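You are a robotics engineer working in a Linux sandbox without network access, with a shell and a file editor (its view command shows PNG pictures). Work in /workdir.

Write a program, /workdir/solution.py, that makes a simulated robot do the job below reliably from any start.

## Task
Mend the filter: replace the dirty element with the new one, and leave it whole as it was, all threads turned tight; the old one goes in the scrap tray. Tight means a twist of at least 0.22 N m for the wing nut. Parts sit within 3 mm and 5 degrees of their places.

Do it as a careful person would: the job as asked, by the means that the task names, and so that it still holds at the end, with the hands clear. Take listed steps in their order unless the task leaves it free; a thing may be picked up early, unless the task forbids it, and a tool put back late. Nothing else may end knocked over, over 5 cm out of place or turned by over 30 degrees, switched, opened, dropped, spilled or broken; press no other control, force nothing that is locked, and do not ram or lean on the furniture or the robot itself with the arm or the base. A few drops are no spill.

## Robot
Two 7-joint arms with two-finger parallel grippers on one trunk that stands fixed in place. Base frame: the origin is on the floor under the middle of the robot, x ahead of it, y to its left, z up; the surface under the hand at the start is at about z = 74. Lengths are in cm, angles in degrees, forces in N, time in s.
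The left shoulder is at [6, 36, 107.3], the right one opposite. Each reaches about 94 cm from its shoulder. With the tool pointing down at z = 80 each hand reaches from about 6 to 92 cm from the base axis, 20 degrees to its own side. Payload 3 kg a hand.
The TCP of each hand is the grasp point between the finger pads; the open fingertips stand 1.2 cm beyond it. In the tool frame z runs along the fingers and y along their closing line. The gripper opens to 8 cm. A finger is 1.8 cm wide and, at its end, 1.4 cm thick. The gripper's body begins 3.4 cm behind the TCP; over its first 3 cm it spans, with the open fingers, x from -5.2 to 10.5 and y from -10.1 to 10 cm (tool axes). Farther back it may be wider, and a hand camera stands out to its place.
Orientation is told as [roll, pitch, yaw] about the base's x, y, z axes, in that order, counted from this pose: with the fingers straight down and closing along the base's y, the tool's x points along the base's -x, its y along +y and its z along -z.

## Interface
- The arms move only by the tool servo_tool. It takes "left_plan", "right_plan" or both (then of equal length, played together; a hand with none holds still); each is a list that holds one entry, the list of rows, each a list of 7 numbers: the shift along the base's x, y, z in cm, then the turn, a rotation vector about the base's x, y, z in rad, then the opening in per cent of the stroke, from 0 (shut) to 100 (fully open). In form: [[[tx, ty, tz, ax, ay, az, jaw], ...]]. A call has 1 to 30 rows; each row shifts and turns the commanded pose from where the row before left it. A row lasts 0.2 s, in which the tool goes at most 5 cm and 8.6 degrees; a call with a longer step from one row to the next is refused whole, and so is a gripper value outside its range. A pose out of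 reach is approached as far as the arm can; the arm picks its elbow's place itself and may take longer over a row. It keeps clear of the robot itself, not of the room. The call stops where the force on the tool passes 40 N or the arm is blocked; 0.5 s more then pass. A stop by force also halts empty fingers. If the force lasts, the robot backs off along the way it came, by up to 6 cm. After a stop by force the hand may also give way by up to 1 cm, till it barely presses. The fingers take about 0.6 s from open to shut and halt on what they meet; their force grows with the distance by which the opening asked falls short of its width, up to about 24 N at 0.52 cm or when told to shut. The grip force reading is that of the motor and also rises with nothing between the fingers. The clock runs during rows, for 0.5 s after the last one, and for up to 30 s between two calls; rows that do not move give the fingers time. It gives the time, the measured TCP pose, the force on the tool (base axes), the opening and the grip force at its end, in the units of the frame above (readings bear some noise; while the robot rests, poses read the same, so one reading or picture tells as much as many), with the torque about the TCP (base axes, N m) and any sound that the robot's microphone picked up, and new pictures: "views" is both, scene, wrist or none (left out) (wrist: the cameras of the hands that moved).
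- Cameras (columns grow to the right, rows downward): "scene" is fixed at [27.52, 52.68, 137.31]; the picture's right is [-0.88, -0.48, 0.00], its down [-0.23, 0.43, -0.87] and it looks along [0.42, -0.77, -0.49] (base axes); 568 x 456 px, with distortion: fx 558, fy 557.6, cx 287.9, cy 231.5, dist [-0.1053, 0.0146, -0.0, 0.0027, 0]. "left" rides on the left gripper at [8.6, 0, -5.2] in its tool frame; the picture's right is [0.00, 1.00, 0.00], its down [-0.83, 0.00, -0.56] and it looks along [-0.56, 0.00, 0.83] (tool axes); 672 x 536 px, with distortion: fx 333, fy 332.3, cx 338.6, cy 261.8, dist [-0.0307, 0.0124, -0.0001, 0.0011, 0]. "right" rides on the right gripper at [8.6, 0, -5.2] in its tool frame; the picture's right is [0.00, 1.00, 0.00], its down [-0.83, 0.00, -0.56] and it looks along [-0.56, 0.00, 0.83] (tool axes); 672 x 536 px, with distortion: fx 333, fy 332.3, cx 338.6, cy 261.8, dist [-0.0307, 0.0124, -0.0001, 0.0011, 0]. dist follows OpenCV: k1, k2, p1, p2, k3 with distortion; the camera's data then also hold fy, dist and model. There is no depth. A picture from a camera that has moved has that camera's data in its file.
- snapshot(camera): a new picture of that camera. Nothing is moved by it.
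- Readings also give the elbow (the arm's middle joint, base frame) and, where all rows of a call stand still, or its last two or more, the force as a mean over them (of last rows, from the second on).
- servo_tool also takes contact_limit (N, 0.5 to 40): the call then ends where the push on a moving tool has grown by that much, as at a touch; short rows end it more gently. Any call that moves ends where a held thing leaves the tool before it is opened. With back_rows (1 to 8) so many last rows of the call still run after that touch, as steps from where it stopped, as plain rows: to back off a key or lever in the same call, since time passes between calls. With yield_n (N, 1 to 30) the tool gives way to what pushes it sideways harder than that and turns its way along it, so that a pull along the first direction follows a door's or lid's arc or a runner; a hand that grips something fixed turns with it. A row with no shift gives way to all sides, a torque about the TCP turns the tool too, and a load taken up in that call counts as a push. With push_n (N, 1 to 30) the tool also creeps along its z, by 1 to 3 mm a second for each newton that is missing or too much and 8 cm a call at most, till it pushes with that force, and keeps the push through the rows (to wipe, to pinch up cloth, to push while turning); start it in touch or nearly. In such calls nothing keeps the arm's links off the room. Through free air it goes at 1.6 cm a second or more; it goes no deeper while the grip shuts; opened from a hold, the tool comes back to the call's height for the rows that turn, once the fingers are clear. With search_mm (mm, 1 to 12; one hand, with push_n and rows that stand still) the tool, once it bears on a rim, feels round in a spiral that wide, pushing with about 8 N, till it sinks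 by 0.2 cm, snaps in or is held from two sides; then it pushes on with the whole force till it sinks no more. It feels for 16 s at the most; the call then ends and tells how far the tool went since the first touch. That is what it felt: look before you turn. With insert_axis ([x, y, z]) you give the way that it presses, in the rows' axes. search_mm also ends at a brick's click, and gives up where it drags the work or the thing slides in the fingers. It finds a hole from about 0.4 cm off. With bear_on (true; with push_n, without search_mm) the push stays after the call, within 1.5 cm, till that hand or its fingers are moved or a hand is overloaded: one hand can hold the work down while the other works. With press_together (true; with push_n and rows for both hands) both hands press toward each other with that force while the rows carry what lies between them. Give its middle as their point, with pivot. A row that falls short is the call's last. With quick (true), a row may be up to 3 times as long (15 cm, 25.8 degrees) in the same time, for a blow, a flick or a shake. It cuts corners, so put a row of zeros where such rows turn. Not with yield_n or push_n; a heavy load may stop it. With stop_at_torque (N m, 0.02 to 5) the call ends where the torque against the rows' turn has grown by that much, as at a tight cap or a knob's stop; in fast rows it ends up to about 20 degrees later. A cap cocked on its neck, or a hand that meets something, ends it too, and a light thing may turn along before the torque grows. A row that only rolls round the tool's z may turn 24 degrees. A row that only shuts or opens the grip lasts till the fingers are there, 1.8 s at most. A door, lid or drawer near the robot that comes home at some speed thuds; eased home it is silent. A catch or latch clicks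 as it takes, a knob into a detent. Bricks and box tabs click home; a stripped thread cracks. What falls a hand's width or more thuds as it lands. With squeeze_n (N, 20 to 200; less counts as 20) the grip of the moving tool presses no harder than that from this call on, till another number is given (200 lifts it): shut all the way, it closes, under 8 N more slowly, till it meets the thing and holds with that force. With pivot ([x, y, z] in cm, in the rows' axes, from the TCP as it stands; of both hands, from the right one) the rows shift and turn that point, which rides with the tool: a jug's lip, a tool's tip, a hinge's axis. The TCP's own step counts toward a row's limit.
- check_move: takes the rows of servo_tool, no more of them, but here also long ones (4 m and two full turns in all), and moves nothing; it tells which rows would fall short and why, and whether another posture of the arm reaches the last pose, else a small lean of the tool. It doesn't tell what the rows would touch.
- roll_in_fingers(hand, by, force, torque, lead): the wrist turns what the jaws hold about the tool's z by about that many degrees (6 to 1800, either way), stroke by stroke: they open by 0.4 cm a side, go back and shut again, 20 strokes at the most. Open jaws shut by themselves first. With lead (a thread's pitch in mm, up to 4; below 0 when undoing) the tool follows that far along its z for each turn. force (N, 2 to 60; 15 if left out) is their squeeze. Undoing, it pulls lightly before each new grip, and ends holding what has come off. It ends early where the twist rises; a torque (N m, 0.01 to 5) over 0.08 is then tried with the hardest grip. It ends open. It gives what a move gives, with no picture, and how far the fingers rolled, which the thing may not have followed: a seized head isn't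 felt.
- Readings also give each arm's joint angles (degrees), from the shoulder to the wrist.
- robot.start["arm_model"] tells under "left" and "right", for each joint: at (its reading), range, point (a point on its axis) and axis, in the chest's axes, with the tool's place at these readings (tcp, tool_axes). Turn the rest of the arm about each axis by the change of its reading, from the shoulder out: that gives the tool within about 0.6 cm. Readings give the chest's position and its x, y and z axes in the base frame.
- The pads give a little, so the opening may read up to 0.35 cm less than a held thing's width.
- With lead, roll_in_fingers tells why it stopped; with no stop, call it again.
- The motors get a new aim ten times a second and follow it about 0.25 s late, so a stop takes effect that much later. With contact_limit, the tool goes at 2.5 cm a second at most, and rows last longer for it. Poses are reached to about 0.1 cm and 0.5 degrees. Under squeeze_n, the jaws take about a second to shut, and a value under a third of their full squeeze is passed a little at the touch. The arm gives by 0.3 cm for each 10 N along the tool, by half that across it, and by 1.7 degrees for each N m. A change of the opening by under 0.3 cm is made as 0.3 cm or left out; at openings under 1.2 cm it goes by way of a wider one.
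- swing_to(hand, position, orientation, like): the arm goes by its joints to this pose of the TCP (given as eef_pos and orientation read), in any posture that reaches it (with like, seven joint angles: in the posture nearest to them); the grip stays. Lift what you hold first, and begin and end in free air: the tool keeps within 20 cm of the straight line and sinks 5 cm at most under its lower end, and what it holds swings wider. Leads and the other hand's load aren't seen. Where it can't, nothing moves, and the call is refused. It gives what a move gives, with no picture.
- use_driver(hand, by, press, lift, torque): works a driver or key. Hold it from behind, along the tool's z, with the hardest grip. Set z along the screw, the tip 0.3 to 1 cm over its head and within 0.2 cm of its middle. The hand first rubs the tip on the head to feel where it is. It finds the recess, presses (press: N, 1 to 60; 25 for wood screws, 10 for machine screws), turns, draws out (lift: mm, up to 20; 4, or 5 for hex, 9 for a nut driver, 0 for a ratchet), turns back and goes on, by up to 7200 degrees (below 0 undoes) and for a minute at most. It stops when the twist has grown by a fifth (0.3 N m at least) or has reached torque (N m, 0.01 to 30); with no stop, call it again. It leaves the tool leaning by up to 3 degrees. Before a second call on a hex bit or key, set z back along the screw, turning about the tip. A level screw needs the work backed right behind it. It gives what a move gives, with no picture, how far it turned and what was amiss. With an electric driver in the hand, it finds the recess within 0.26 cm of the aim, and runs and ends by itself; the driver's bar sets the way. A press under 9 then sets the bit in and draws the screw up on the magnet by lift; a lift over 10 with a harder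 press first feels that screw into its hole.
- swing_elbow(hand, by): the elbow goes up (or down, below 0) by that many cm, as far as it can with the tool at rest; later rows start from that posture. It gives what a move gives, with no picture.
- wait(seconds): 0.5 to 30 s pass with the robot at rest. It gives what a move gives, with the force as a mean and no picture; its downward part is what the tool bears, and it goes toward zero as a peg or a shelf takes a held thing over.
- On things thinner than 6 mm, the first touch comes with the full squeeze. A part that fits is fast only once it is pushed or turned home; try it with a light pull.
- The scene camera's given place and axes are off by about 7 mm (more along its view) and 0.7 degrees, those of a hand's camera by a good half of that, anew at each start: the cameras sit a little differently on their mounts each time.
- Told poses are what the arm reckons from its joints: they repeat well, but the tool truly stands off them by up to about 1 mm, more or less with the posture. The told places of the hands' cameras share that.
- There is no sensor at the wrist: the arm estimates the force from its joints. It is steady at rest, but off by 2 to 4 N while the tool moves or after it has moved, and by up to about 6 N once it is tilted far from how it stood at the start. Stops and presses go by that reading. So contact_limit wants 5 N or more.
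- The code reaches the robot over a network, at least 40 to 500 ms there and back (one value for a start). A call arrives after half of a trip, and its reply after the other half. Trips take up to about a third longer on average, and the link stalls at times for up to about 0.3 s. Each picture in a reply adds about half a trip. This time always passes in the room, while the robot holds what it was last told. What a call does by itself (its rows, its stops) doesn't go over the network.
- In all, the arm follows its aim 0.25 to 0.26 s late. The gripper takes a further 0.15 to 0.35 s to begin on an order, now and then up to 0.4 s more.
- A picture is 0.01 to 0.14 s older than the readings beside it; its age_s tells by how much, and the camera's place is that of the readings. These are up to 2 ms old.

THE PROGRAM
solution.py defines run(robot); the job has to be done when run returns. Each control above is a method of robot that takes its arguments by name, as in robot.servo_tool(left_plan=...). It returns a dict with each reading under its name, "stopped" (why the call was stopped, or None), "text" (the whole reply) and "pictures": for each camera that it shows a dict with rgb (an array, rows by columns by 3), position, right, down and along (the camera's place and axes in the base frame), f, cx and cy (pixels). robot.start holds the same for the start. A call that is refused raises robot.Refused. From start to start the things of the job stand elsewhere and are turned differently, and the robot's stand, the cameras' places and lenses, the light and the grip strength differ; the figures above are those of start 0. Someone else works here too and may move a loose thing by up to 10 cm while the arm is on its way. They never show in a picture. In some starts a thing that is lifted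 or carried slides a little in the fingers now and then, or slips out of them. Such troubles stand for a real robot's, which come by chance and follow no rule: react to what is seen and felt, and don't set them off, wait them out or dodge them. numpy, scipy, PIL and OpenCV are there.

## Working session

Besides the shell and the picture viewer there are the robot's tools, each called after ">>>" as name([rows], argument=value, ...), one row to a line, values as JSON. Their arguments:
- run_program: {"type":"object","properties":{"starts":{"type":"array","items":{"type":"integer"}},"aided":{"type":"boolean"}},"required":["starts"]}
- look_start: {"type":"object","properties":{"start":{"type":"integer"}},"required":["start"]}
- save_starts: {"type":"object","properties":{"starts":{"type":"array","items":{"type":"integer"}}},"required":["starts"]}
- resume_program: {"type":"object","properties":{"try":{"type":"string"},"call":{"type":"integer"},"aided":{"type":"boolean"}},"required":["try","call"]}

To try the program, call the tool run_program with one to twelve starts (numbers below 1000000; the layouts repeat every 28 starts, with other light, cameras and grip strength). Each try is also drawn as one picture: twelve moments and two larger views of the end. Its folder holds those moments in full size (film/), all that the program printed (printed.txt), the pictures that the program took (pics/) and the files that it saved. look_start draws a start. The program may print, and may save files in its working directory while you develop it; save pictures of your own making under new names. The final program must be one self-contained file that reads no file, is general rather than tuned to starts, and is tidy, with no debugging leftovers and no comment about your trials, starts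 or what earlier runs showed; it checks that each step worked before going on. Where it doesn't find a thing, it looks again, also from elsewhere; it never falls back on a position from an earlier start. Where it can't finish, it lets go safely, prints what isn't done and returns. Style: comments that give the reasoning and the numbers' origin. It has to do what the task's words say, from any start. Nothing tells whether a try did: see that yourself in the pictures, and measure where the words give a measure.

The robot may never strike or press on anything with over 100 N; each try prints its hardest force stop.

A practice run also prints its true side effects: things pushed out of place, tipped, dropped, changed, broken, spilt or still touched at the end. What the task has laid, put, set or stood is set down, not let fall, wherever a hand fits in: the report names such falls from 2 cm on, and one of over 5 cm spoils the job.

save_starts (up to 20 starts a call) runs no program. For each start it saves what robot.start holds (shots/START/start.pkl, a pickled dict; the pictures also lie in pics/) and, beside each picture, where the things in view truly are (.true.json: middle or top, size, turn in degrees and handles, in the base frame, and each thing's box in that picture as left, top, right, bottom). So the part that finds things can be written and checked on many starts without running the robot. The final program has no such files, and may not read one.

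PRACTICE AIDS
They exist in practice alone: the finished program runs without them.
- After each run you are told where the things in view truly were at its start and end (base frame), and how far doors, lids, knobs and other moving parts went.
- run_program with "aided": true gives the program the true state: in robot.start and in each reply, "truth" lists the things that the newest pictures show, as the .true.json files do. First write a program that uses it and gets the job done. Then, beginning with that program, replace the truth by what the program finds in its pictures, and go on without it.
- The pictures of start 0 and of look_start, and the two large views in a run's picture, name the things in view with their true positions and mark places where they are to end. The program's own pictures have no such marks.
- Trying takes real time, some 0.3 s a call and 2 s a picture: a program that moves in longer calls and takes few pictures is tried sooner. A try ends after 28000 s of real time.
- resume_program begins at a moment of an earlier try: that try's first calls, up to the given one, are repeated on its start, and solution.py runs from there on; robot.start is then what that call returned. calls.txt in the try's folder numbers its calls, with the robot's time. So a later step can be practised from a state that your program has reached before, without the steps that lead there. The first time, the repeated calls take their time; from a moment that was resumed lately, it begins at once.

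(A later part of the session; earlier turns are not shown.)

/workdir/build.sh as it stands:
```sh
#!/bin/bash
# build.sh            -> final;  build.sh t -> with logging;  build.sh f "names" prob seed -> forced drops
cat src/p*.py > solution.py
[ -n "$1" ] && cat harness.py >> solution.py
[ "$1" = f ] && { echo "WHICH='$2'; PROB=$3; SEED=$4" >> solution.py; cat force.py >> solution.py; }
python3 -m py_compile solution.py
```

```bash
cd /workdir && cat src/p4.py src/p5.py
```

```text
# ------------------------------------------------------------------------------------ motion
# A pose is (x, y, z, yaw, tilt): the fingers always close along a level line, about which the
# tool tilts, camera up for a positive tilt. So every grasp can be reached from straight above.

FINGERS_DOWN = np.diag([-1.0, 1.0, -1.0])
FACES = np.array([UP, -UP] + [turn(yaw, tilt)[:, 2] for tilt in range(30, 180, 30) for yaw in range(0, 360, 30)])
OPEN = 8.0
REACH = (30.0, 76.0)            # from the shoulder, with the tool pointing down and some to spare
ACROSS = 27.0                   # farther over the middle a hand would meet the parked one


def tool_at(pose):
    return Place(np.array(pose[:3], float), turn(pose[3], pose[4]) @ FINGERS_DOWN)


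def raised(pose, by):
    return pose + np.array([0, 0, by, 0, 0])


def rise_needed(solids, points, margin):
    """How far the solids, given as (corners, place), must go up to keep the margin to the bench
    and the points there and at every greater height. At 0 or below they can come straight down."""
    rise = -np.inf
    for corners, place in solids:
        placed = place.of(corners)
        low, high = placed.min(0) - margin, placed.max(0) + margin
        rise = max(rise, TABLE - low[2])
        near = points[((points[:, :2] > low[:2]) & (points[:, :2] < high[:2])).all(1)]
        depth = (corners @ FACES.T).max(0) + margin - place.inverse().of(near) @ FACES.T
        slope = FACES @ place.axes[2] + 1e-9
        leaves, enters = (-depth / slope)[:, slope < 0].min(1), (-depth / slope)[:, slope > 0].max(1)
        rise = leaves[leaves >= enters].max(initial=rise)
    return rise


class Hand:
    """One arm with its camera. load is the part that it holds, grip that part's place in the tool."""

    def __init__(self, robot, side):
        self.robot, self.side = robot, side
        self.sign = 1 if side == "left" else -1
        self.shoulder = np.array([6.0, 36.0 * self.sign])
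        self.mount = np.zeros(6)
        self.jaw = 100
        self.load = self.grip = self.rod = None
        self.note(robot.start)

    def note(self, reply):
        position, angles, self.force, self.torque, self.gap = (
            np.array(reply[f"{self.side}_{name}"], float)
            for name in ("eef_pos", "orientation", "ft_force", "wrist_torque", "finger_gap"))
        axes = Rotation.from_euler("xyz", angles, degrees=True).as_matrix() @ FINGERS_DOWN
        self.tool = Place(position, axes)
        self.pose = self.unwound([*position, heading(axes[:, 1]) - 90, heading([-axes[2, 2], axes[2, 0]])])

    def easy_yaw(self, point):
        """The yaw that leaves the last joint in the middle of its range of 328 degrees."""
        return heading(point[:2] - self.shoulder) - 45 * self.sign

    def unwound(self, pose):
        pose = np.array(pose, float)
        pose[3] = self.easy_yaw(pose) + wrap(pose[3] - self.easy_yaw(pose))
        return pose

    def reaches(self, point):
        return REACH[0] <= apart(point, self.shoulder) <= REACH[1] and point[1] * self.sign >= -ACROSS

    def nearest(self, point):
        way = np.array([point[0], max(point[1] * self.sign, -ACROSS) * self.sign]) - self.shoulder
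        return self.shoulder + way * np.clip(np.linalg.norm(way), *REACH) / np.linalg.norm(way)

    def solids(self, pose, gap, with_load=True):
        tool = tool_at(pose)
        inward = at_height(self.shoulder - pose[:2], 0) @ tool.axes
        solids = [(corners, tool) for corners in finger_solids(gap) + GRIPPER]
        solids.append((WRIST_BEND, Place(tool.origin, tool.axes @ turn(heading(inward)))))
        if self.load and with_load:
            solids += [(corners, tool.then(self.grip)) for corners in self.load.solids]
        return solids

    def rows(self, poses):
        """The robot rounds each row, so each one also makes up for the rounding of those before."""
        rows, aim = [], self.tool
        for goal in map(tool_at, poses):
            shift = np.round(goal.origin - aim.origin, 2)
            twist = np.round(Rotation.from_matrix(goal.axes @ aim.axes.T).as_rotvec(), 3)
            aim = Place(aim.origin + shift, Rotation.from_rotvec(twist).as_matrix() @ aim.axes)
            rows.append([*shift.tolist(), *twist.tolist(), self.jaw])
        return rows

    def along(self, path, step, angle):
        """Evenly spaced poses on the way through the path's poses."""
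        path = np.array([self.pose, *path])
        legs = np.diff(path, axis=0)
        lengths = np.maximum(np.linalg.norm(legs[:, :3], axis=1) / step, np.linalg.norm(legs[:, 3:], axis=1) / angle)
        marks = np.concatenate([[0], np.cumsum(lengths + 1e-9)])
        stops = np.linspace(0, marks[-1], int(np.ceil(marks[-1])) + 1)[1:]
        return np.stack([np.interp(stops, marks, column) for column in path.T], 1)

    def can(self, pose):
        """Whether the arm can go over the pose and come down to it. With the elbow up, the wrist
        lets the fingers point outward by a degree for each cm beyond 23 from the shoulder."""
        outward = -pose[4] * np.cos(np.radians(pose[3] - heading(pose[:2] - self.shoulder)))
        if (not self.reaches(pose) or outward > apart(pose, self.shoulder) - 23
                or abs(wrap(pose[3] - self.easy_yaw(pose))) > 155):
            return False
        way = self.along([raised(self.unwound(pose), 10), self.unwound(pose)], 10, 30)
        reply = self.robot.check_move(**{f"{self.side}_plan": [self.rows(way)]})
        return "every row is in reach" in reply["text"]

    def play(self, rows, **options):
        """Runs the rows; tells why they were stopped, or None."""
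        for start in range(0, len(rows), 30):
            reply = self.robot.servo_tool(**{f"{self.side}_plan": [rows[start:start + 30]]}, **options)
            self.note(reply)
            stopped = reply["stopped"] or ("out of reach" if "out of reach" in reply["text"] else None)
            if self.load and (self.gap < 0.25 or "left the tool" in (stopped or "")):
                raise Mishap(f"the {self.load.name} slipped")
            if stopped:
                return stopped
        return None

    def move(self, *path, step=4.0, angle=8.0):
        stopped = self.play(self.rows(self.along(path, step, angle)))
        if stopped:
            raise Mishap(f"the {self.side} arm was stopped: {stopped}")

    def lower(self, pose):
        """Goes down to the pose or to the first touch, the last centimetre at 6 mm a second.
        7 N lies safely above the force reading's error in motion."""
        slow = [raised(pose, h) for h in np.arange(1.08, -0.01, -0.12) if pose[2] + h < self.pose[2]] or [pose]
        return self.play(self.rows([*self.along(slow[:1], 4.0, 8.0), *slow[1:]]), contact_limit=7)

    def roll(self, by, rise=0.0, angle=22.5, **options):
        """Turns the upright tool about its own axis, rising as it goes."""
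        share = np.linspace(0, 1, int(abs(by) / angle) + 2)
        rises, twists = np.diff(np.round(share * rise, 2)), np.diff(np.round(share * np.radians(by), 3))
        return self.play([[0, 0, up, 0, 0, twist, self.jaw]
                          for up, twist in zip(rises.tolist(), twists.tolist())], **options)

    def set_opening(self, opening):
        self.jaw = round(float(100 * opening / OPEN))
        self.play([[0] * 6 + [self.jaw]] * 2)

    def wait(self, seconds):
        self.note(self.robot.wait(seconds=seconds))

    def look(self):
        picture = self.robot.snapshot(camera=self.side)["pictures"][self.side]
        return View(picture, self.mount, self.tool, self.gap)


# --------------------------------------------------------------------------------- the bench

SURE = 0.4          # true places agree by 0.5 or more, the leaflet's pictures by a third at most
LIKELY = 0.22       # enough where the thing is expected; glare can halve the agreement
MARGIN = 1.3        # kept to everything on the way: errors of sight and corners cut by the servo
LOOKOUT = TABLE + 36.0      # the fingertips pass over the leaflet, the tallest thing


class Bench:
    """Knows what stands where, and moves and looks with one hand at a time."""

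    def __init__(self, robot):
        self.hands = [Hand(robot, "right"), Hand(robot, "left")]
        self.hand = self.hands[0]
        # The pinches are as deep as they can be: the fingertips stay just off the bowl under the
        # nut and off the bowl's shoulder, and over an element the palm stays just off the rod.
        self.nut = Part("wing nut", "brass", NUT, Hold(1.55, 1.8), [Hold(1.8, 4.8), Hold(1.3, 4.8)],
                        sway=30, winged=True)
        self.bowl = Part("bowl", "green", BOWL, Hold(9.7, 2.95), [Hold(9.5, 2.95), Hold(2, 7.5), Hold(1, 7.5)],
                         sway=15)
        self.dirty, self.fresh = (
            Part(name, colour, ELEMENT, Hold(7.75, 5.6), [Hold(h, 5.6) for h in (5.4, 6.3, 3.6)],
                 sway=15, reversible=True) for name, colour in (("dirty element", "dirty"), ("new element", "fresh")))
        self.tray = Thing("scrap tray", "red", TRAY, TRAY_WALLS)
        self.head = Thing("filter head", "blue", PLATE, HEAD)
        self.leaflet = Thing("leaflet", "white", LEAFLET, LEAFLET_ROOM)
        self.filter = Thing("filter", "green", BOWL_IN_CUP)
        self.loose = [self.nut, self.bowl, self.dirty, self.fresh, self.tray]

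    def others(self, *besides):
        return [t for t in (*self.loose, self.head, self.leaflet) if t.place and t not in besides]

    def obstacles(self, *besides):
        return np.concatenate([np.zeros((0, 3))] + [thing.place.of(thing.skin) for thing in self.others(*besides)])

    def on_filter(self, thing):
        return apart(thing.place.origin, self.head.place.origin) < 1

    def in_tray(self, point):
        return bool(self.tray.place) and (np.abs(self.tray.place.inverse().of(point)[:2]) < [6, 7]).all()

    def vacant(self, thing, point):
        """Whether the thing can be there: about within reach, and not inside something else."""
        if min(apart(point, hand.shoulder) for hand in self.hands) > REACH[1] + 10:
            return False
        if self.leaflet.place:
            x, y, z = self.leaflet.place.inverse().of(point)
            if abs(y) < 21 and x > 0.53 * z - 1:
                return False
        twin = {self.dirty: self.fresh, self.fresh: self.dirty}.get(thing)
        return not (twin and twin.place and np.linalg.norm(twin.place.of(twin.middle) - point) < 4)

    # ---- getting about

    def route(self, *poses):
        """The way through the poses in steps of a centimetre, at the lowest heights that are
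        clear; it rises once and sinks once."""
        hand, points = self.hand, self.obstacles()
        path = np.array([hand.pose, *hand.along([raised(p, hand.pose[2] - p[2]) for p in poses], 1.0, 5.0)])
        clear = maximum_filter1d([pose[2] + rise_needed(hand.solids(pose, hand.gap), points, MARGIN)
                                  for pose in path], 3)
        path[:, 2] = np.minimum(np.maximum.accumulate(clear), np.maximum.accumulate(clear[::-1])[::-1])
        return path

    def travel(self, goal):
        """Goes up, over, and down as near to the goal as the margin allows. An empty hand stays
        high. A load is carried low, and where it has to be high, rather beside the filter than
        in front of it, from where it would tumble off the bench."""
        hand, goal = self.hand, self.hand.unwound(goal)
        path = self.route(goal)
        goal[2] = max(goal[2], path[-1, 2])
        if not hand.load:
            path[:, 2] = max(path[:, 2].max() + 2, hand.pose[2], goal[2], ROD_TOP + 4)
        elif apart(goal, hand.pose) > 5:
            x, y, _ = self.head.place.origin
            bends = [np.array([x, y + side, *(hand.pose + goal)[2:] / 2]) for side in (-12, 12)]
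            path = min([path] + [self.route(bend, goal) for bend in bends if hand.reaches(bend)],
                       key=lambda way: (2 + (way[:, 2] - way[:, 2].min()) * np.clip(x - way[:, 0], 1, 6)).sum())
        step = 2.0 if hand.load else 4.0
        if path[0, 2] > hand.pose[2]:
            hand.move(path[0], step=step)       # a call of its own, so that this corner is not cut
        hand.move(*path, goal, step=step)

    def park(self):
        self.travel([40, 58 * self.hand.sign, LOOKOUT, 0, 0])

    def use(self, hand):
        if hand is not self.hand:
            self.park()
            self.hand = hand

    def look_from(self, point, z, swing):
        """A picture from over the point, or as near as the arm comes; at a swing of 0 the camera
        is on the shoulder's side."""
        xy = self.hand.nearest(point)
        self.travel([*xy, z, heading(xy - self.hand.shoulder) - swing * self.hand.sign, 0])
        return self.hand.look()

    # ---- looking

    def spot(self, views, thing, attitudes, floor=TABLE):
        """The best place in any one of some distant pictures, or None."""
        found = [hit for view in views
                 for hit in search([view], thing, attitudes, ROUGH, self.others(thing), floor,
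                                   lambda point: thing is self.leaflet or self.vacant(thing, point))]
        score, place = max(found, key=first, default=(0, None))
        return Place(at_height(place.origin, floor), place.axes) if score > SURE else None

    def survey(self):
        """Finds the filter and what stands round it, and sets up both cameras on it."""
        for x, y in ((46, 19), (58, 26), (38, 32)):
            for hand in self.hands:
                hand.move([x, y * hand.sign, LOOKOUT + 2, 0, 0])
            views = [hand.look() for hand in self.hands]
            self.bowl.place = self.spot(views, self.filter, [np.eye(3)], SEAT)
            if self.bowl.place:
                break
        else:
            raise Trouble("the filter is not in sight")
        for thing in (self.leaflet, self.tray, self.fresh):
            thing.place = self.spot(views, thing, thing.upright)
        # The hand that reaches more of the work goes last, and stays.
        work = [thing.place.origin for thing in (self.bowl, self.tray, self.fresh) if thing.place]
        helper, self.hand = sorted(self.hands, key=lambda hand: [hand.reaches(point) for point in work])
        for hand in (helper, self.hand):
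            self.use(hand)
            overview = self.calibrate()
            for thing in (self.leaflet, self.tray, self.fresh):
                thing.place = self.spot([overview], thing, thing.upright) or thing.place
        for thing in (self.tray, self.fresh):
            self.locate(thing)

    def calibrate(self):
        """Pictures of the shut filter from four sides give its axis to a millimetre, and with
        it how the camera really sits on the hand. Returns the widest of them."""
        hand, bowl = self.hand, self.bowl.place
        views = [self.look_from(bowl.origin - [8, 0, 0], LOOKOUT, heading(bowl.origin[:2] - hand.shoulder) * hand.sign)]
        views += [self.look_from(bowl.origin, ROD_TOP + 5.5, swing) for swing in (-60, 30, 120)]
        (bowl,), mount = fit(views, [self.filter], [bowl], STANDING, (40, 30, 20, 12), mount=np.zeros(6))
        nut = max((Place(at_height(bowl.origin, NUT_SEAT), axes) for axes in self.nut.upright),
                  key=lambda place: overlap(views, self.nut, place, [view.blind for view in views]))
        (nut, bowl), hand.mount = fit(views, [self.nut, self.filter], [nut, bowl], STANDING,
                                      (20, 12, 8, 4, 3, 3), mount=mount)
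        if min(agreement(views, self.nut, nut), agreement(views, self.filter, bowl)) < SURE:
            raise Trouble("the filter does not look as it should")
        hand.rod = nut.origin
        self.nut.place, self.bowl.place, self.dirty.place = nut, bowl, bowl
        self.head.place = max((Place(at_height(nut.origin, TABLE), axes) for axes in self.head.upright),
                              key=lambda place: overlap(views, self.head, place, [view.blind for view in views]))
        return views[0]

    def confirm(self, view, thing, freedom=STANDING):
        """Corrects the thing's place from a close picture; if it is not there, it counts as missing."""
        cover = hidden_by(view, self.others(thing), thing, thing.place.of(thing.middle))
        if self.hand.load:
            load = view.outline(self.hand.load.solids, self.hand.tool.then(self.hand.grip))
            cover |= cv2.dilate(load, np.ones((15, 15)))
        place = fit([view], [thing], [thing.place], freedom, (20, 12, 6, 3, 3), [cover]).places[0]
        if agreement([view], thing, place, [cover]) < LIKELY:
            thing.place = None
            raise Mishap(f"the {thing.name} is not where it was")
        thing.place = place

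    def locate(self, thing):
        """Looks for a missing thing: first round the hand, then all over the bench with both hands."""
        here, middle = self.hand.pose[:3], self.head.place.origin
        stations = [(self.hand, here, swing) for swing in (0, 120, -100)]
        stations += [(hand, middle + [x, y * hand.sign, 0], swing)
                     for hand in sorted(self.hands, key=lambda hand: hand is not self.hand)
                     for x, y, swing in ((-15, 0, 0), (-15, 28, 0), (8, 28, 30), (5, 5, 150))]
        tried = []
        for hand, point, swing in stations:
            if thing.place:
                return
            self.use(hand)
            view = self.look_from(point, LOOKOUT, swing)
            hits = search([view], thing, thing.attitudes, LOOSE, self.others(thing),
                          allowed=lambda point: self.vacant(thing, point))
            for score, place in hits:
                point = place.of(thing.middle)
                if not thing.place and score > LIKELY and all(apart(point, old) > 4 for old in tried):
                    tried.append(point)
                    self.inspect(thing, point)
        if not thing.place:
            raise Trouble(f"the {thing.name} is not in sight")

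    def take_stock(self):
        """Finds what is missing, and sees that nothing else has been knocked away."""
        for thing in sorted(self.loose, key=lambda thing: bool(thing.place)):
            if thing.place and not self.on_filter(thing):
                with suppress(Mishap):
                    self.confirm(self.look_from(thing.place.origin, LOOKOUT - 10, 0), thing)
            self.locate(thing)

    def inspect(self, thing, point):
        """Tells from three sides whether the thing is near that point, and how it lies."""
        if not self.hand.reaches(point):
            self.use(min(self.hands, key=lambda hand: (not hand.reaches(point), apart(point, hand.shoulder))))
        views = [self.look_from(point, point[2] + 8 + thing.width, swing) for swing in (-70, 35, 140)]
        for score, place in search(views, thing, thing.attitudes, LOOSE, self.others(thing),
                                   allowed=lambda near: apart(near, point) < 10 and self.vacant(thing, near))[:1]:
            # The two elements have one shape; only the new one has bright pleats.
            pleats = np.concatenate([view.mask("pleats")[view.outline(thing.solids, place) > 0] for view in views])
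            if score > SURE and thing is not (self.dirty if pleats.mean() > 0.1 else self.fresh):
                thing.place = place
```

```bash
cd /workdir && cat src/p6.py
```

```text
# ---------------------------------------------------------------------------------- handling

Grasp = namedtuple("Grasp", "pose width proper")
TILTS = (-40, 65)       # beyond these the camera or the gripper's body is the lowest point
TIGHT = 0.7             # N m; the 0.22 asked for, with room for a reading that errs by 0.3
STROKES = 20            # the thread takes twelve half turns
FITS = 0.25             # parts have to sit within 3 mm


def lean(grip):
    """How far a held part's axis is turned about the closing line, from straight up the tool."""
    return heading([-grip.axes[2, 2], -grip.axes[0, 2]])


def opening_for(width):
    return min(width + 2.4, OPEN)


def setting_pose(part, grip, point, yaw, tilt_left):
    """The pose that sets a part down on the point, with no more than that tilt left."""
    tilt = np.clip(lean(grip), -tilt_left, tilt_left) - lean(grip)
    pose = np.array([0, 0, 0, yaw, tilt if abs(tilt) > 2.5 else 0.0])      # less is the camera's error
    held = tool_at(pose).then(grip)
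    pose[:3] = point - at_height(held.of(part.middle), held.of(part.corners)[:, 2].min())
    return pose


class Job(Bench):
    """Takes parts and puts them down, and works the nut."""

    # ---- taking

    def tilts_left(self, part, grip):
        """The tilts at which the hand can set the part on the bench, best first: upright, rocking
        upright, on its side, or as it is held."""
        for tilt_left in (0, part.sway / 2, part.sway, 90, 180):
            pose = setting_pose(part, grip, self.head.place.origin, 0, tilt_left)
            body = tool_at(pose).of(np.concatenate(GRIPPER))
            if TILTS[0] <= pose[4] <= TILTS[1] and body[:, 2].min() > TABLE + 0.2:
                yield tilt_left

    def grasps(self, part):
        """All ways to take the part, best first: the pinch that the assembly needs, then other
        holds, by how near to upright they can bring it with the least tilt of the tool."""
        hand, place = self.hand, part.place
        stands = place.tilt < 10

        def awkward(yaw):
            return abs(wrap(yaw - hand.easy_yaw(place.origin)))

        around = sorted(heading(place.axes[:, 0]) + np.arange(0, 360, 15), key=awkward)
        rated = []
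        if stands:
            for yaw in around:
                if not part.winged or abs(wrap(yaw - heading(place.axes[:, 0]), 180)) < 1:
                    yield Grasp(np.array([*place.of(UP * part.pinch.height), yaw, 0]), part.pinch.width, True)
        ends = [place]
        if part.reversible and not stands:
            ends.append(place.then(Place(UP * part.height, turn(0, 180))))
        for end, (rank, hold) in itertools.product(ends, enumerate(part.holds)):
            yaws = around if stands else heading(end.axes[:, 2]) + np.array([0, 180])
            for yaw, tilt, short in itertools.product(yaws, range(-40, 61, 20 if stands else 5), (0, 0.45, 0.85)):
                pose = np.array([*end.of(UP * hold.height) + short * turn(yaw, tilt)[:, 2], yaw, tilt])
                grip = tool_at(pose).inverse().then(end)
                tilt_left = next(self.tilts_left(part, grip), 180)
                turned = max(abs(lean(grip)) - tilt_left, 0)
                cost = 2 * tilt_left + (tilt ** 2 + turned ** 2 / 2) / 100 + 20 * short + 3 * rank + awkward(yaw) / 20
                rated.append((cost, Grasp(pose, hold.width, False)))
        yield from (grasp for _, grasp in sorted(rated, key=first))

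    def choose_grasp(self, part):
        hand, around, own = self.hand, self.obstacles(part), part.place.of(part.skin)
        if self.on_filter(part):    # the pinches are made to clear the filter's own parts
            around = self.obstacles(*filter(self.on_filter, self.others()))
        for grasp in self.grasps(part):
            solids = hand.solids(grasp.pose, opening_for(grasp.width))
            closed = hand.solids(grasp.pose, grasp.width + 0.3)
            if (rise_needed(solids[:4], around, 0.12) <= 0 and rise_needed(solids[4:], around, 0.4) <= 0
                    and (grasp.proper or rise_needed(closed, own, 0.05) <= 0) and hand.can(grasp.pose)):
                return grasp
        return None

    def take(self, part, grasp):
        """Looks again from just above, and once more with the fingers round the part."""
        hand, pose = self.hand, self.hand.unwound(grasp.pose)
        self.travel(pose)
        for above in (True, False):
            before = part.place
            self.confirm(hand.look(), part)
            shift = part.place.then(before.inverse())
            if apart(shift.of(pose[:3]), pose) > (1.5 if above else 0.5):
                raise Mishap(f"the {part.name} has moved")
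            pose[:3] = shift.of(pose[:3])
            if part.winged or part.place.tilt > 10:
                pose[3] += heading(shift.axes[:, 0])
            if above:
                hand.set_opening(opening_for(grasp.width))
            hand.move(raised(pose, hand.pose[2] - pose[2]), step=0.5)
            if above and hand.lower(pose) and hand.pose[2] > pose[2] + 0.3:
                part.place = None
                raise Mishap("the fingers met something on the way down")
        hand.set_opening(0)
        if hand.gap < 0.4 or (grasp.proper and abs(hand.gap - grasp.width) > 0.4):
            part.place = None
            raise Mishap(f"the fingers missed the {part.name}")
        hand.load, hand.grip, part.place = part, hand.tool.inverse().then(part.place), None

    def check_grip(self):
        """Measures how the load sits in the fingers now: it may have slid or swung."""
        hand, view = self.hand, self.hand.look()
        found = []
        for swing in (0, -12, 12, -25, 25, -40, 40):
            guess = hand.tool.then(Place(np.zeros(3), turn(0, swing))).then(hand.grip)
            place = fit([view], [hand.load], [guess], (0.5, 0.5, 0.5, 5, 5, 10), (20, 12, 6, 3, 3)).places[0]
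            found.append((agreement([view], hand.load, place), place))
            if found[-1][0] > SURE:
                break
        score, place = max(found, key=first)
        if score < LIKELY:          # it hangs by an end, so reckon with it being lower
            hand.grip = Place(hand.grip.origin + 2 * UP, hand.grip.axes)
            raise Mishap(f"the {hand.load.name} has slid")
        hand.grip = hand.tool.inverse().then(place)
        return view

    # ---- putting

    def free_spots(self, hands):
        """Points of the bench for a part to wait on, best first: with room round them, off the
        ways to the other things, near the filter, and away from the front edge."""
        axis = self.head.place.origin
        taken = [self.obstacles()[:, :2]]
        for thing in self.others(self.head, self.leaflet):
            if not self.on_filter(thing):
                way = (thing.place.origin - axis)[:2]
                taken.append(axis[:2] + np.arange(40)[:, None] * way / np.linalg.norm(way))
        spots = axis + box(range(-18, 13, 2), range(-30, 31, 2), (0,))
        room = cKDTree(np.concatenate(taken)).query(spots[:, :2])[0]
        rated = [(min(free, 10) - 0.2 * apart(spot, axis) - 0.1 * apart(spot, self.hand.pose)
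                  - 0.4 * max(axis[0] - spot[0] - 8, 0), spot)
                 for spot, free in zip(spots, room) if free > 6 and all(hand.reaches(spot) for hand in hands)]
        return [spot for _, spot in sorted(rated, key=first, reverse=True)[:40]]

    def tray_spots(self):
        """Points of the tray's floor that leave an element a centimetre to the walls."""
        return self.tray.place.of(box((0, -2, 2), (0, -3, 3), (TRAY_FLOOR,)))

    def choose_setting(self, points):
        hand, part = self.hand, self.hand.load
        around = self.obstacles()
        for tilt_left in self.tilts_left(part, hand.grip):
            for point in points:
                for swing in sorted(range(-150, 151, 15), key=abs):
                    yaw = hand.easy_yaw(point) + swing
                    pose = setting_pose(part, hand.grip, point, yaw, tilt_left)
                    solids = hand.solids(raised(pose, MARGIN), OPEN, with_load=False)
                    if rise_needed(solids, around, MARGIN) <= 0 and hand.can(pose):
                        return point, yaw, tilt_left
        raise Trouble(f"there is no room to set the {part.name} down")

    def let_go(self):
        hand, part = self.hand, self.hand.load
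        part.place, hand.load = hand.tool.then(hand.grip), None
        hand.set_opening(opening_for(hand.gap))
        top = part.place.of(part.corners)[:, 2].max()
        hand.move(raised(hand.pose, max(top + 4 - hand.pose[2], 3)), step=2.0)
        hand.set_opening(OPEN)

    def set_down(self, points):
        """Sets the load down on the first of the points where there is room, by touch."""
        hand, part = self.hand, self.hand.load
        point, yaw, tilt_left = self.choose_setting(points)
        self.travel(setting_pose(part, hand.grip, point, yaw, tilt_left))
        view = self.check_grip()
        if self.in_tray(point):
            inside = self.tray.place.inverse().of(point)
            self.confirm(view, self.tray)
            point = self.tray.place.of(inside)
        pose = hand.unwound(setting_pose(part, hand.grip, point, yaw, next(self.tilts_left(part, hand.grip), 180)))
        self.travel(pose)
        if not hand.lower(raised(pose, -0.8)):
            raise Mishap(f"the {part.name} did not touch down")
        self.let_go()
        if part.place.tilt > part.sway + 3:
            part.place = None
            return
        part.place = Place(at_height(part.place.origin, point[2]), turn(heading(part.place.axes[:, 0])))
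        self.confirm(hand.look(), part)

    def thread_on(self, height):
        """Puts the load over the rod and lowers it till its foot rests at that height."""
        hand, part = self.hand, self.hand.load
        seat = at_height(hand.rod, height)
        self.travel(setting_pose(part, hand.grip, seat, hand.easy_yaw(seat), 0))
        self.check_grip()
        pose = setting_pose(part, hand.grip, seat, hand.easy_yaw(seat), 0)
        hand.move(raised(pose, hand.pose[2] - pose[2]), step=0.5)
        for feel in (True, True, False):
            hand.lower(raised(pose, -0.6))
            if hand.pose[2] < pose[2] + FITS:
                break
            if feel:                # it stands on the rod's end or on the cup's lip
                hand.play([[0] * 6 + [hand.jaw]] * 2, push_n=6, search_mm=3)
        if hand.pose[2] > pose[2] + min(1.0, ROD_TOP - height - 0.3):
            raise Mishap(f"the {part.name} does not go on")
        self.let_go()
        part.place = Place(seat, turn(heading(part.place.axes[:, 0])))
        self.check_height(part, height)

    def check_height(self, part, height):
        self.confirm(self.hand.look(), part, (0.05, 0.05, 1, 1, 1, 30))
        if abs(part.place.origin[2] - height) > FITS or part.place.tilt > 4:
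            raise Mishap(f"the {part.name} is not seated")

    # ---- the nut

    def stroke(self, way, **options):
        """Turns the nut along its thread, up (1) or down (-1), to a quarter turn past the
        middle of the wrist's range."""
        hand = self.hand
        by = hand.easy_yaw(hand.pose) + 90 * way - hand.pose[3]
        return hand.roll(by, by / 360 * PITCH, **options)

    def regrip(self, way, foot):
        """Goes half a turn back and grips again; foot is the nut's height by now."""
        hand, pinch = self.hand, self.nut.pinch
        hand.set_opening(6.0)       # the wings, 4.8 wide, pass between the fingers
        hand.roll(-180 * way, np.clip(foot, NUT_SEAT, NUT_SEAT + THREAD) + pinch.height - hand.pose[2])
        hand.set_opening(0)
        if abs(hand.gap - pinch.width) > 0.4:
            raise Mishap("the fingers missed the wing nut")

    def unscrew(self):
        """Half turns, till the nut follows a light pull."""
        hand = self.hand
        hand.load = None            # the rod still holds it
        for foot in hand.tool.of(hand.grip.origin)[2] + PITCH / 2 * np.arange(1, STROKES):
            self.stroke(1)
            if foot > NUT_SEAT + THREAD - PITCH / 2:
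                height = hand.pose[2]
                hand.roll(0, 0.4)   # 13 N against a nut that is still on
                if hand.pose[2] > height + 0.25:
                    hand.load = self.nut
                    return
                hand.roll(0, -0.4)
            self.regrip(1, foot)
        raise Mishap("the wing nut does not come off")

    def tighten(self):
        """Screws the nut down the rod till the wrist feels the twist."""
        hand = self.hand
        start = self.nut.place.origin[2]
        self.pick(self.nut, [hand])
        hand.load = None
        for count in range(1, STROKES):
            idle = hand.torque[2]
            if count <= 2:          # a light push till the thread has caught
                self.stroke(-1, push_n=5)
            elif self.stroke(-1, angle=12, stop_at_torque=0.4):
                # The hub slips in the pads till the wings bear on the fingers; from there
                # each small step adds 0.15 N m.
                while hand.torque[2] - idle < TIGHT and hand.pose[3] > hand.easy_yaw(hand.pose) - 145:
                    if hand.roll(-5):
                        break
                if hand.torque[2] - idle >= TIGHT:
                    hand.load = self.nut
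                    self.let_go()
                    return
            self.regrip(-1, start - count * PITCH / 2)
        raise Mishap("the wing nut does not draw tight")

    # ---- whole steps

    def pick(self, part, hands):
        """Takes the part with the first of the hands that can; tells whether by its proper pinch."""
        for hand in hands:
            if hand.reaches(part.place.of(part.middle)):
                self.use(hand)
                grasp = self.choose_grasp(part)
                if grasp:
                    self.take(part, grasp)
                    return grasp.proper
        raise Trouble(f"no hand can get at the {part.name}")

    def fetch(self, part, goals):
        """Gets the part, properly pinched, into a hand that reaches one of the goals. Where that
        cannot be had at once, the part is first stood on a spot within that hand's reach."""
        able = [hand for hand in self.hands if any(map(hand.reaches, goals))]
        if not able:
            raise Trouble(f"the place for the {part.name} is out of reach")
        for _ in range(5):
            self.locate(part)
            if part.reversible and part.place.tilt > 90:
                part.place = part.place.then(Place(UP * part.height, turn(0, 180)))
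            screwed = part is self.nut and self.on_filter(part)
            proper = self.pick(part, sorted(self.hands, key=lambda hand: (hand not in able, hand is not self.hand)))
            if screwed:
                self.unscrew()
            if proper and self.hand in able:
                return
            self.set_down(self.free_spots([self.hand] if self.hand in able else self.hands))
        raise Trouble(f"the {part.name} cannot be stood up")

    def recover(self):
        """Frees the hand after a mishap. A load that is still held is set down, never let fall."""
        hand = self.hand
        hand.wait(2)                # whatever fell comes to rest
        if hand.load and hand.gap > 0.4:
            with suppress(Mishap):
                self.set_down(self.free_spots([hand]))
            hand.wait(2)
        if hand.load and hand.gap > 0.4:
            with suppress(Mishap):
                while hand.pose[2] > TABLE and not hand.lower(raised(hand.pose, -1.2)):
                    pass
        hand.load = None
        if hand.gap > 0.4:
            hand.set_opening(opening_for(hand.gap))
        hand.play(hand.rows(hand.along([raised(hand.pose, LOOKOUT - hand.pose[2])], 3.0, 8.0)))
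        hand.set_opening(OPEN)

    def set_aside(self, part):
        if self.on_filter(part) or part.place.tilt > 10 or apart(part.place.origin, self.head.place.origin) < 13:
            self.fetch(part, [self.head.place.origin])
            self.set_down(self.free_spots([self.hand]))

    def scrap(self):
        self.fetch(self.dirty, self.tray_spots())
        self.set_down(self.tray_spots())

    def mount(self, part, height):
        self.fetch(part, [self.head.place.origin])
        self.thread_on(height)

    def close(self):
        self.mount(self.nut, NUT_SEAT + THREAD)
        self.tighten()
        self.nut.place = Place(at_height(self.hand.rod, NUT_SEAT), turn(37) @ self.nut.place.axes)
        self.check_height(self.nut, NUT_SEAT)

    def review(self):
        self.take_stock()
        if not self.in_tray(self.dirty.place.of(self.dirty.middle)):
            self.scrap()

    def steps(self):
        return [("take the wing nut off", lambda: self.set_aside(self.nut)),
                ("take the bowl off", lambda: self.set_aside(self.bowl)),
                ("put the dirty element in the scrap tray", self.scrap),
                ("put the new element on", lambda: self.mount(self.fresh, SEAT)),
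                ("put the bowl on", lambda: self.mount(self.bowl, SEAT)),
                ("screw the wing nut on tight", self.close),
                ("see that the dirty element is still in the tray", self.review)]

    def persist(self, step):
        for attempt in range(8):
            try:
                if attempt:
                    self.take_stock()
                return step()
            except Mishap as mishap:
                print(f"Trying again: {mishap}.")
                self.recover()
        raise Trouble("too many attempts failed")


def run(robot):
    job = Job(robot)
    steps = job.steps()
    try:
        job.survey()
        while steps:
            job.persist(steps[0][1])
            steps.pop(0)
    except (Trouble, Mishap, robot.Refused) as trouble:
        job.recover()
        print(f"Stopped, as {trouble}. Not done: {'; '.join(name for name, _ in steps)}.")
    with suppress(Mishap):
        job.park()
```

```bash
cd /workdir && cat harness.py force.py ev.sh ed.py show.py crop.py; ls runs | tail -30; nproc; free -g
```

```text
# ======================= test harness (never in the final file)
import pickle, time, traceback
np.set_printoptions(precision=2,suppress=True,linewidth=200)
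LOG=[]; TXT=open('dbg.txt','w'); ST={'t':0,'truth':{}, 'depth':0,'n':0}
TN={'bowl':'filter bowl','filter':'filter bowl'}
def dbg(*a): print('%6.1f #%d'%(ST['t'],ST['n']),' '*ST['depth'],*a,file=TXT,flush=True)
def pl(p): return 'None' if p is None else f'{p.origin} tilt {p.tilt:.1f} hx {heading(p.axes[:,0]):.0f} hz {heading(p.axes[:,2]):.0f}'
def err(th,p):
    t=ST['truth'].get(TN.get(th.name,th.name))
    if not t or p is None: return ''
    c=p.of(th.corners); return f' ERR {np.append(p.of(UP*th.height/2)[:2]-t["centre"][:2],c[:,2].min()-t["foot_top_z"][0])} true tilt {t["tilt"]} yaw {t["yaw"]}'
class Spy:
    def __init__(s,r): s.r=r; s.start=r.start; s.Refused=r.Refused
    def __getattr__(s,n):
        def f(**k):
            r=getattr(s.r,n)(**k); ST['t']=r.get('t',ST['t']); ST['n']+=1
            if n=='snapshot':
                ST['truth']={t['name']:t for t in r.get('truth') or [] if 'centre' in t}; ST['snap']=r
            ex=[l for l in r['text'].split('\n') if not l.startswith(('left_','right_','chest','t:')) and 'joints allow' not in l and 'as much as was asked' not in l and 'every row is' not in l]
            if ex and n!='snapshot': dbg('!!',n,' | '.join(ex)[:260])
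            return r
        return f
_look=Hand.look
def look(s):
    v=_look(s); r=ST['snap']; pic=dict(r['pictures'][s.side]); pic['rgb']=cv2.imencode('.png',pic['rgb'])[1]
    v.n=len(LOG); LOG.append(dict(tag='',cam=s.side,pic=pic,truth=r.get('truth'),p=s.tool.origin,o=Rotation.from_matrix(s.tool.axes@FINGERS_DOWN).as_euler('xyz',degrees=True),gap=s.gap,mount=s.mount,known={t.name:tuple(t.place) for t in ST['job'].others()},fits=[]))
    return v
Hand.look=look
_ag=agreement
def agreement(views,thing,place,hidden=None,**k):
    a=_ag(views,thing,place,hidden,**k); ST['ag']=a
    for v in views: LOG[v.n]['fits'].append((thing.name,tuple(place),a))
    return a
_search=search
def search(views,thing,*a,**k):
    r=_search(views,thing,*a,**k); dbg('search',thing.name,[v.n for v in views],np.array([x[0] for x in r[:5]]),pl(r[0][1])+err(thing,r[0][1]) if r else ''); return r
def spy(cls,name,post=None,pre=True):
    g=getattr(cls,name)
    def f(s,*a,**k):
        if pre: dbg(name,*[x.name if isinstance(x,Thing) else x for x in a if isinstance(x,(Thing,Grasp,float,int))])
        ST['depth']+=1
        try: r=g(s,*a,**k)
        except (Mishap,Trouble) as e:
            if not getattr(e,'told',0): e.told=1; dbg('EXC',name,e,'pic',len(LOG)-1,'ag %.2f'%ST.get('ag',0),ST['job'].hand.pose,ST['job'].hand.gap)
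            raise
        finally: ST['depth']-=1
        if post: dbg(' >'+name,post(s,r,*a))
        return r
    setattr(cls,name,f)
for n in ('fetch','set_down','thread_on','unscrew','tighten','recover','inspect'): spy(Job,n)
spy(Job,'take',lambda s,r,*a:f'{s.hand.side} gap {s.hand.gap} {s.hand.pose} F {s.hand.force}')
spy(Job,'calibrate',lambda s,r:f'{s.hand.side} {s.hand.rod} ag {ST["ag"]:.2f} mount {s.hand.mount[:3]}'+err(s.nut,s.nut.place),False)
spy(Job,'confirm',lambda s,r,v,t,*a:f'{t.name} pic {v.n} ag {ST["ag"]:.2f} {pl(t.place)}'+err(t,t.place),False)
spy(Job,'check_grip',lambda s,r,*a:f'pic {len(LOG)-1} ag {ST["ag"]:.2f} lean {lean(s.hand.grip):.1f} grip {s.hand.grip.origin} gap {s.hand.gap}'+err(s.hand.load,s.hand.tool.then(s.hand.grip)),False)
spy(Job,'choose_setting',lambda s,r,*a:r,False)
spy(Hand,'lower',lambda s,r,p:f'{"touch" if r else "free"} {s.pose} over aim {s.pose[2]-p[2]:.2f} F {s.force}',False)
_roll=Hand.roll
def roll(s,by,*a,**k):
    r=_roll(s,by,*a,**k)
    if r or abs(by)<10 or 'push_n' in k: dbg('roll %.0f'%by,s.pose,'F',s.force,'Tz',s.torque[2],s.gap)
    return r
Hand.roll=roll
_init=Job.__init__
def init(s,r): ST['job']=s; _init(s,r)
Job.__init__=init
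_run=run
def run(robot):
    t=time.process_time()
    try: _run(Spy(robot))
    except Exception: print(traceback.format_exc()[-900:])
    finally: pickle.dump(LOG,open('log.pkl','wb')); print('t',ST['t'],'pics',len(LOG),'cpu %.0f'%(time.process_time()-t))

# ---- forced drops (test only): open the jaws in the high part of a carry
_play=Hand.play; FD={'rng':None,'left':4,'last':None}
def play(s,rows,**k):
    j=ST['job']
    if FD['rng'] is None: FD['rng']=np.random.default_rng(int(abs(s.pose[0]*100+s.pose[1]*1e4))+SEED)
    if s.load and FD['left'] and not k and len(rows)>5 and s.load.name in WHICH:
        P=s.pose[:3]+np.cumsum(np.array(rows)[:,:3],0); d=np.hypot(*(P-j.head.place.origin)[:,:2].T)
        c=np.flatnonzero((d>1.0)&(d<10))
        key=(s.load.name,d[0]<1)
        if len(c) and min(d[0],d[-1])<1 and FD['last']!=key and FD['rng'].random()<PROB:
            i=max(FD['rng'].choice(c)-1,0); FD['left']-=1; FD['last']=key; dbg('FORCED DROP',s.load.name,P[i],'%.1f'%d[i])
            rows=[list(r) for r in rows[:i+4]]
            for r in rows[i:]: r[6]=min(100,float(s.gap)*12.5+20)
            rows+=[[0]*6+[rows[-1][6]]]*2+[[0]*7]*2
    return _play(s,rows,**k)
Hand.play=play
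#!/bin/bash
# compact event view of a run's dbg.txt
for r in "$@"; do echo "== $r"; grep -E 'FORCED|EXC|search [a-z ]*\[[0-9]+, |proper=False|choose_setting.*[1-9][0-9.]*\)$|lean -?[0-9]{2}|out of reach|of_reach' runs/$r/dbg.txt | grep -v check_move | sed -E 's/ +/ /g; s/Grasp\(pose=array//; s/true tilt/T/; s/wing nut/nut/g; s/ element//g; s/is not where it was/gone/; s/ hx -?[0-9]+//; s/(\[0\.[0-9]+ ?)( 0\.[0-9]* ?)+\]/\1]/; s/^ ?[0-9.]+ //' | cut -c1-160; done
def sub(f,*pairs):
    s=open(f).read()
    for a,b in zip(pairs[::2],pairs[1::2]):
        if isinstance(a,tuple): i=s.index(a[0]); j=s.index(a[1],i); s=s[:i]+b+s[j:]
        else: assert a in s,a; s=s.replace(a,b)
    open(f,'w').write(s)
exec(open('tcommon.py').read())
class R: start=pickle.load(open('shots/0/start.pkl','rb'))
J=Job(R); TH={t.name:t for t in J.loose+[J.head,J.leaflet,J.filter]}
def load(r): return pickle.load(open(f'runs/{r}/log.pkl','rb'))
if __name__=='__main__':
    ims=[];lab=[]
    for a in sys.argv[3:]:
        r,ns=a.split(':'); L=load(r)
        for n in ns.split(','):
            e=L[int(n)]; v=view_of(e,e['mount']); best={}
            for nm,p,ag in e['fits']:
                if ag>=best.get(nm,(-1,))[0]: best[nm]=(ag,Place(*p))
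            ims.append(draw(v,[(TH[k],p) for k,(ag,p) in best.items()])); lab.append(f'{r}:{n} '+' '.join('%.2f'%x[0] for x in best.values()))
    mont(ims,'v/a.png',int(sys.argv[1]),float(sys.argv[2]),lab)
from show import *
ims=[];lab=[]
for a in sys.argv[3:]:
    r,ns=a.split(':'); L=load(r)
    for n in ns.split(','):
        e=L[int(n)]; v=view_of(e,e['mount']); nm,p,ag=max(e['fits'],key=lambda f:f[2]); v.blind[:]=0
        ims.append(draw(v,[(TH[nm],Place(*p))],1.3,int(sys.argv[2]))); lab.append(f'{r[4:]}:{n} {ag:.2f}')
mont(ims,'v/a.png',int(sys.argv[1]),1,lab)
010_start12
010_start3
010_start4
010_start5
010_start6
010_start7
010_start8
010_start9
011_start3
012_start2
013_start2
014_start2
015_start0
015_start1
015_start10
015_start11
015_start12
015_start3
015_start4
015_start5
015_start6
015_start7
015_start8
015_start9
016_start13
016_start14
016_start15
016_start16
016_start17
016_start18
2
               total        used        free      shared  buff/cache   available
Mem:               3           0           3           0           0           3
Swap:              0           0           0
```

```bash
cd /workdir && ./build.sh && wc -l solution.py && df -h /workdir | tail -1 && du -sh runs
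```

```text
1205 solution.py
/dev/vda        252G  3.3G   78G   5% /
1.7G	runs
```

>>> run_program(starts=[19,20,21])

```text
start 19: the program ran to its end; ended at 565 s after 301 calls; force stops 0; side effects: none; picture: runs/017_start19/film.png
truly, at the start (base frame, cm): new element middle [69.5, 19.3, 77.6], turned -131.0 degrees; filter bowl middle [62.0, 0.0, 83.3], turned -90.0 degrees; wing nut middle [62.0, 0.0, 89.4], turned -90.0 degrees; scrap tray top [57.0, -23.0, 74.4], turned -90.0 degrees; leaflet middle [89.6, 12.5, 87.3], turned -94.0 degrees; scrap tray middle [57.0, -23.0, 75.7], turned -90.0 degrees
truly, at the end (base frame, cm): new element middle [62.0, 0.0, 82.0], turned -178.0 degrees; filter bowl middle [62.0, -0.1, 83.3], turned -84.0 degrees; wing nut middle [62.0, 0.0, 89.4], turned -124.0 degrees; dirty element middle [57.1, -23.0, 78.0], turned -104.0 degrees; scrap tray top [57.0, -23.0, 74.4], turned -90.0 degrees
Trying again: the new element is not where it was.

start 20: the program ran to its end; ended at 513 s after 324 calls; force stops 0; side effects: none; picture: runs/017_start20/film.png
truly, at the start (base frame, cm): new element middle [65.6, 12.0, 77.6], turned -152.0 degrees; filter bowl middle [57.0, -5.0, 83.3], turned -90.0 degrees; wing nut middle [57.0, -5.0, 89.4], turned -90.0 degrees; scrap tray top [52.0, -28.0, 74.4], turned -90.0 degrees; scrap tray middle [52.0, -28.0, 75.7], turned -90.0 degrees
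truly, at the end (base frame, cm): new element middle [56.9, -5.0, 82.0], turned -177.0 degrees; filter bowl middle [57.1, -5.0, 83.3], turned -115.0 degrees; wing nut middle [57.0, -5.0, 89.4], turned -132.0 degrees; dirty element middle [51.9, -27.9, 78.0], turned -105.0 degrees; scrap tray top [52.0, -28.0, 74.4], turned -90.0 degrees
Trying again: the bowl slipped.

start 21: the program ran to its end; ended at 441 s after 274 calls; force stops 0; side effects: none; picture: runs/017_start21/film.png
truly, at the start (base frame, cm): new element middle [66.1, 34.0, 77.6], turned -101.0 degrees; filter bowl middle [67.0, 10.0, 83.3], turned -90.0 degrees; wing nut middle [67.0, 10.0, 89.4], turned -90.0 degrees; scrap tray top [62.0, -13.0, 74.4], turned -90.0 degrees; scrap tray middle [62.0, -13.0, 75.7], turned -90.0 degrees
truly, at the end (base frame, cm): filter bowl middle [67.0, 10.0, 83.3], turned -89.0 degrees; wing nut middle [67.0, 10.0, 89.4], turned -80.0 degrees; dirty element middle [62.1, -12.9, 78.0], turned -108.0 degrees; scrap tray top [62.0, -13.0, 74.4], turned -90.0 degrees
```

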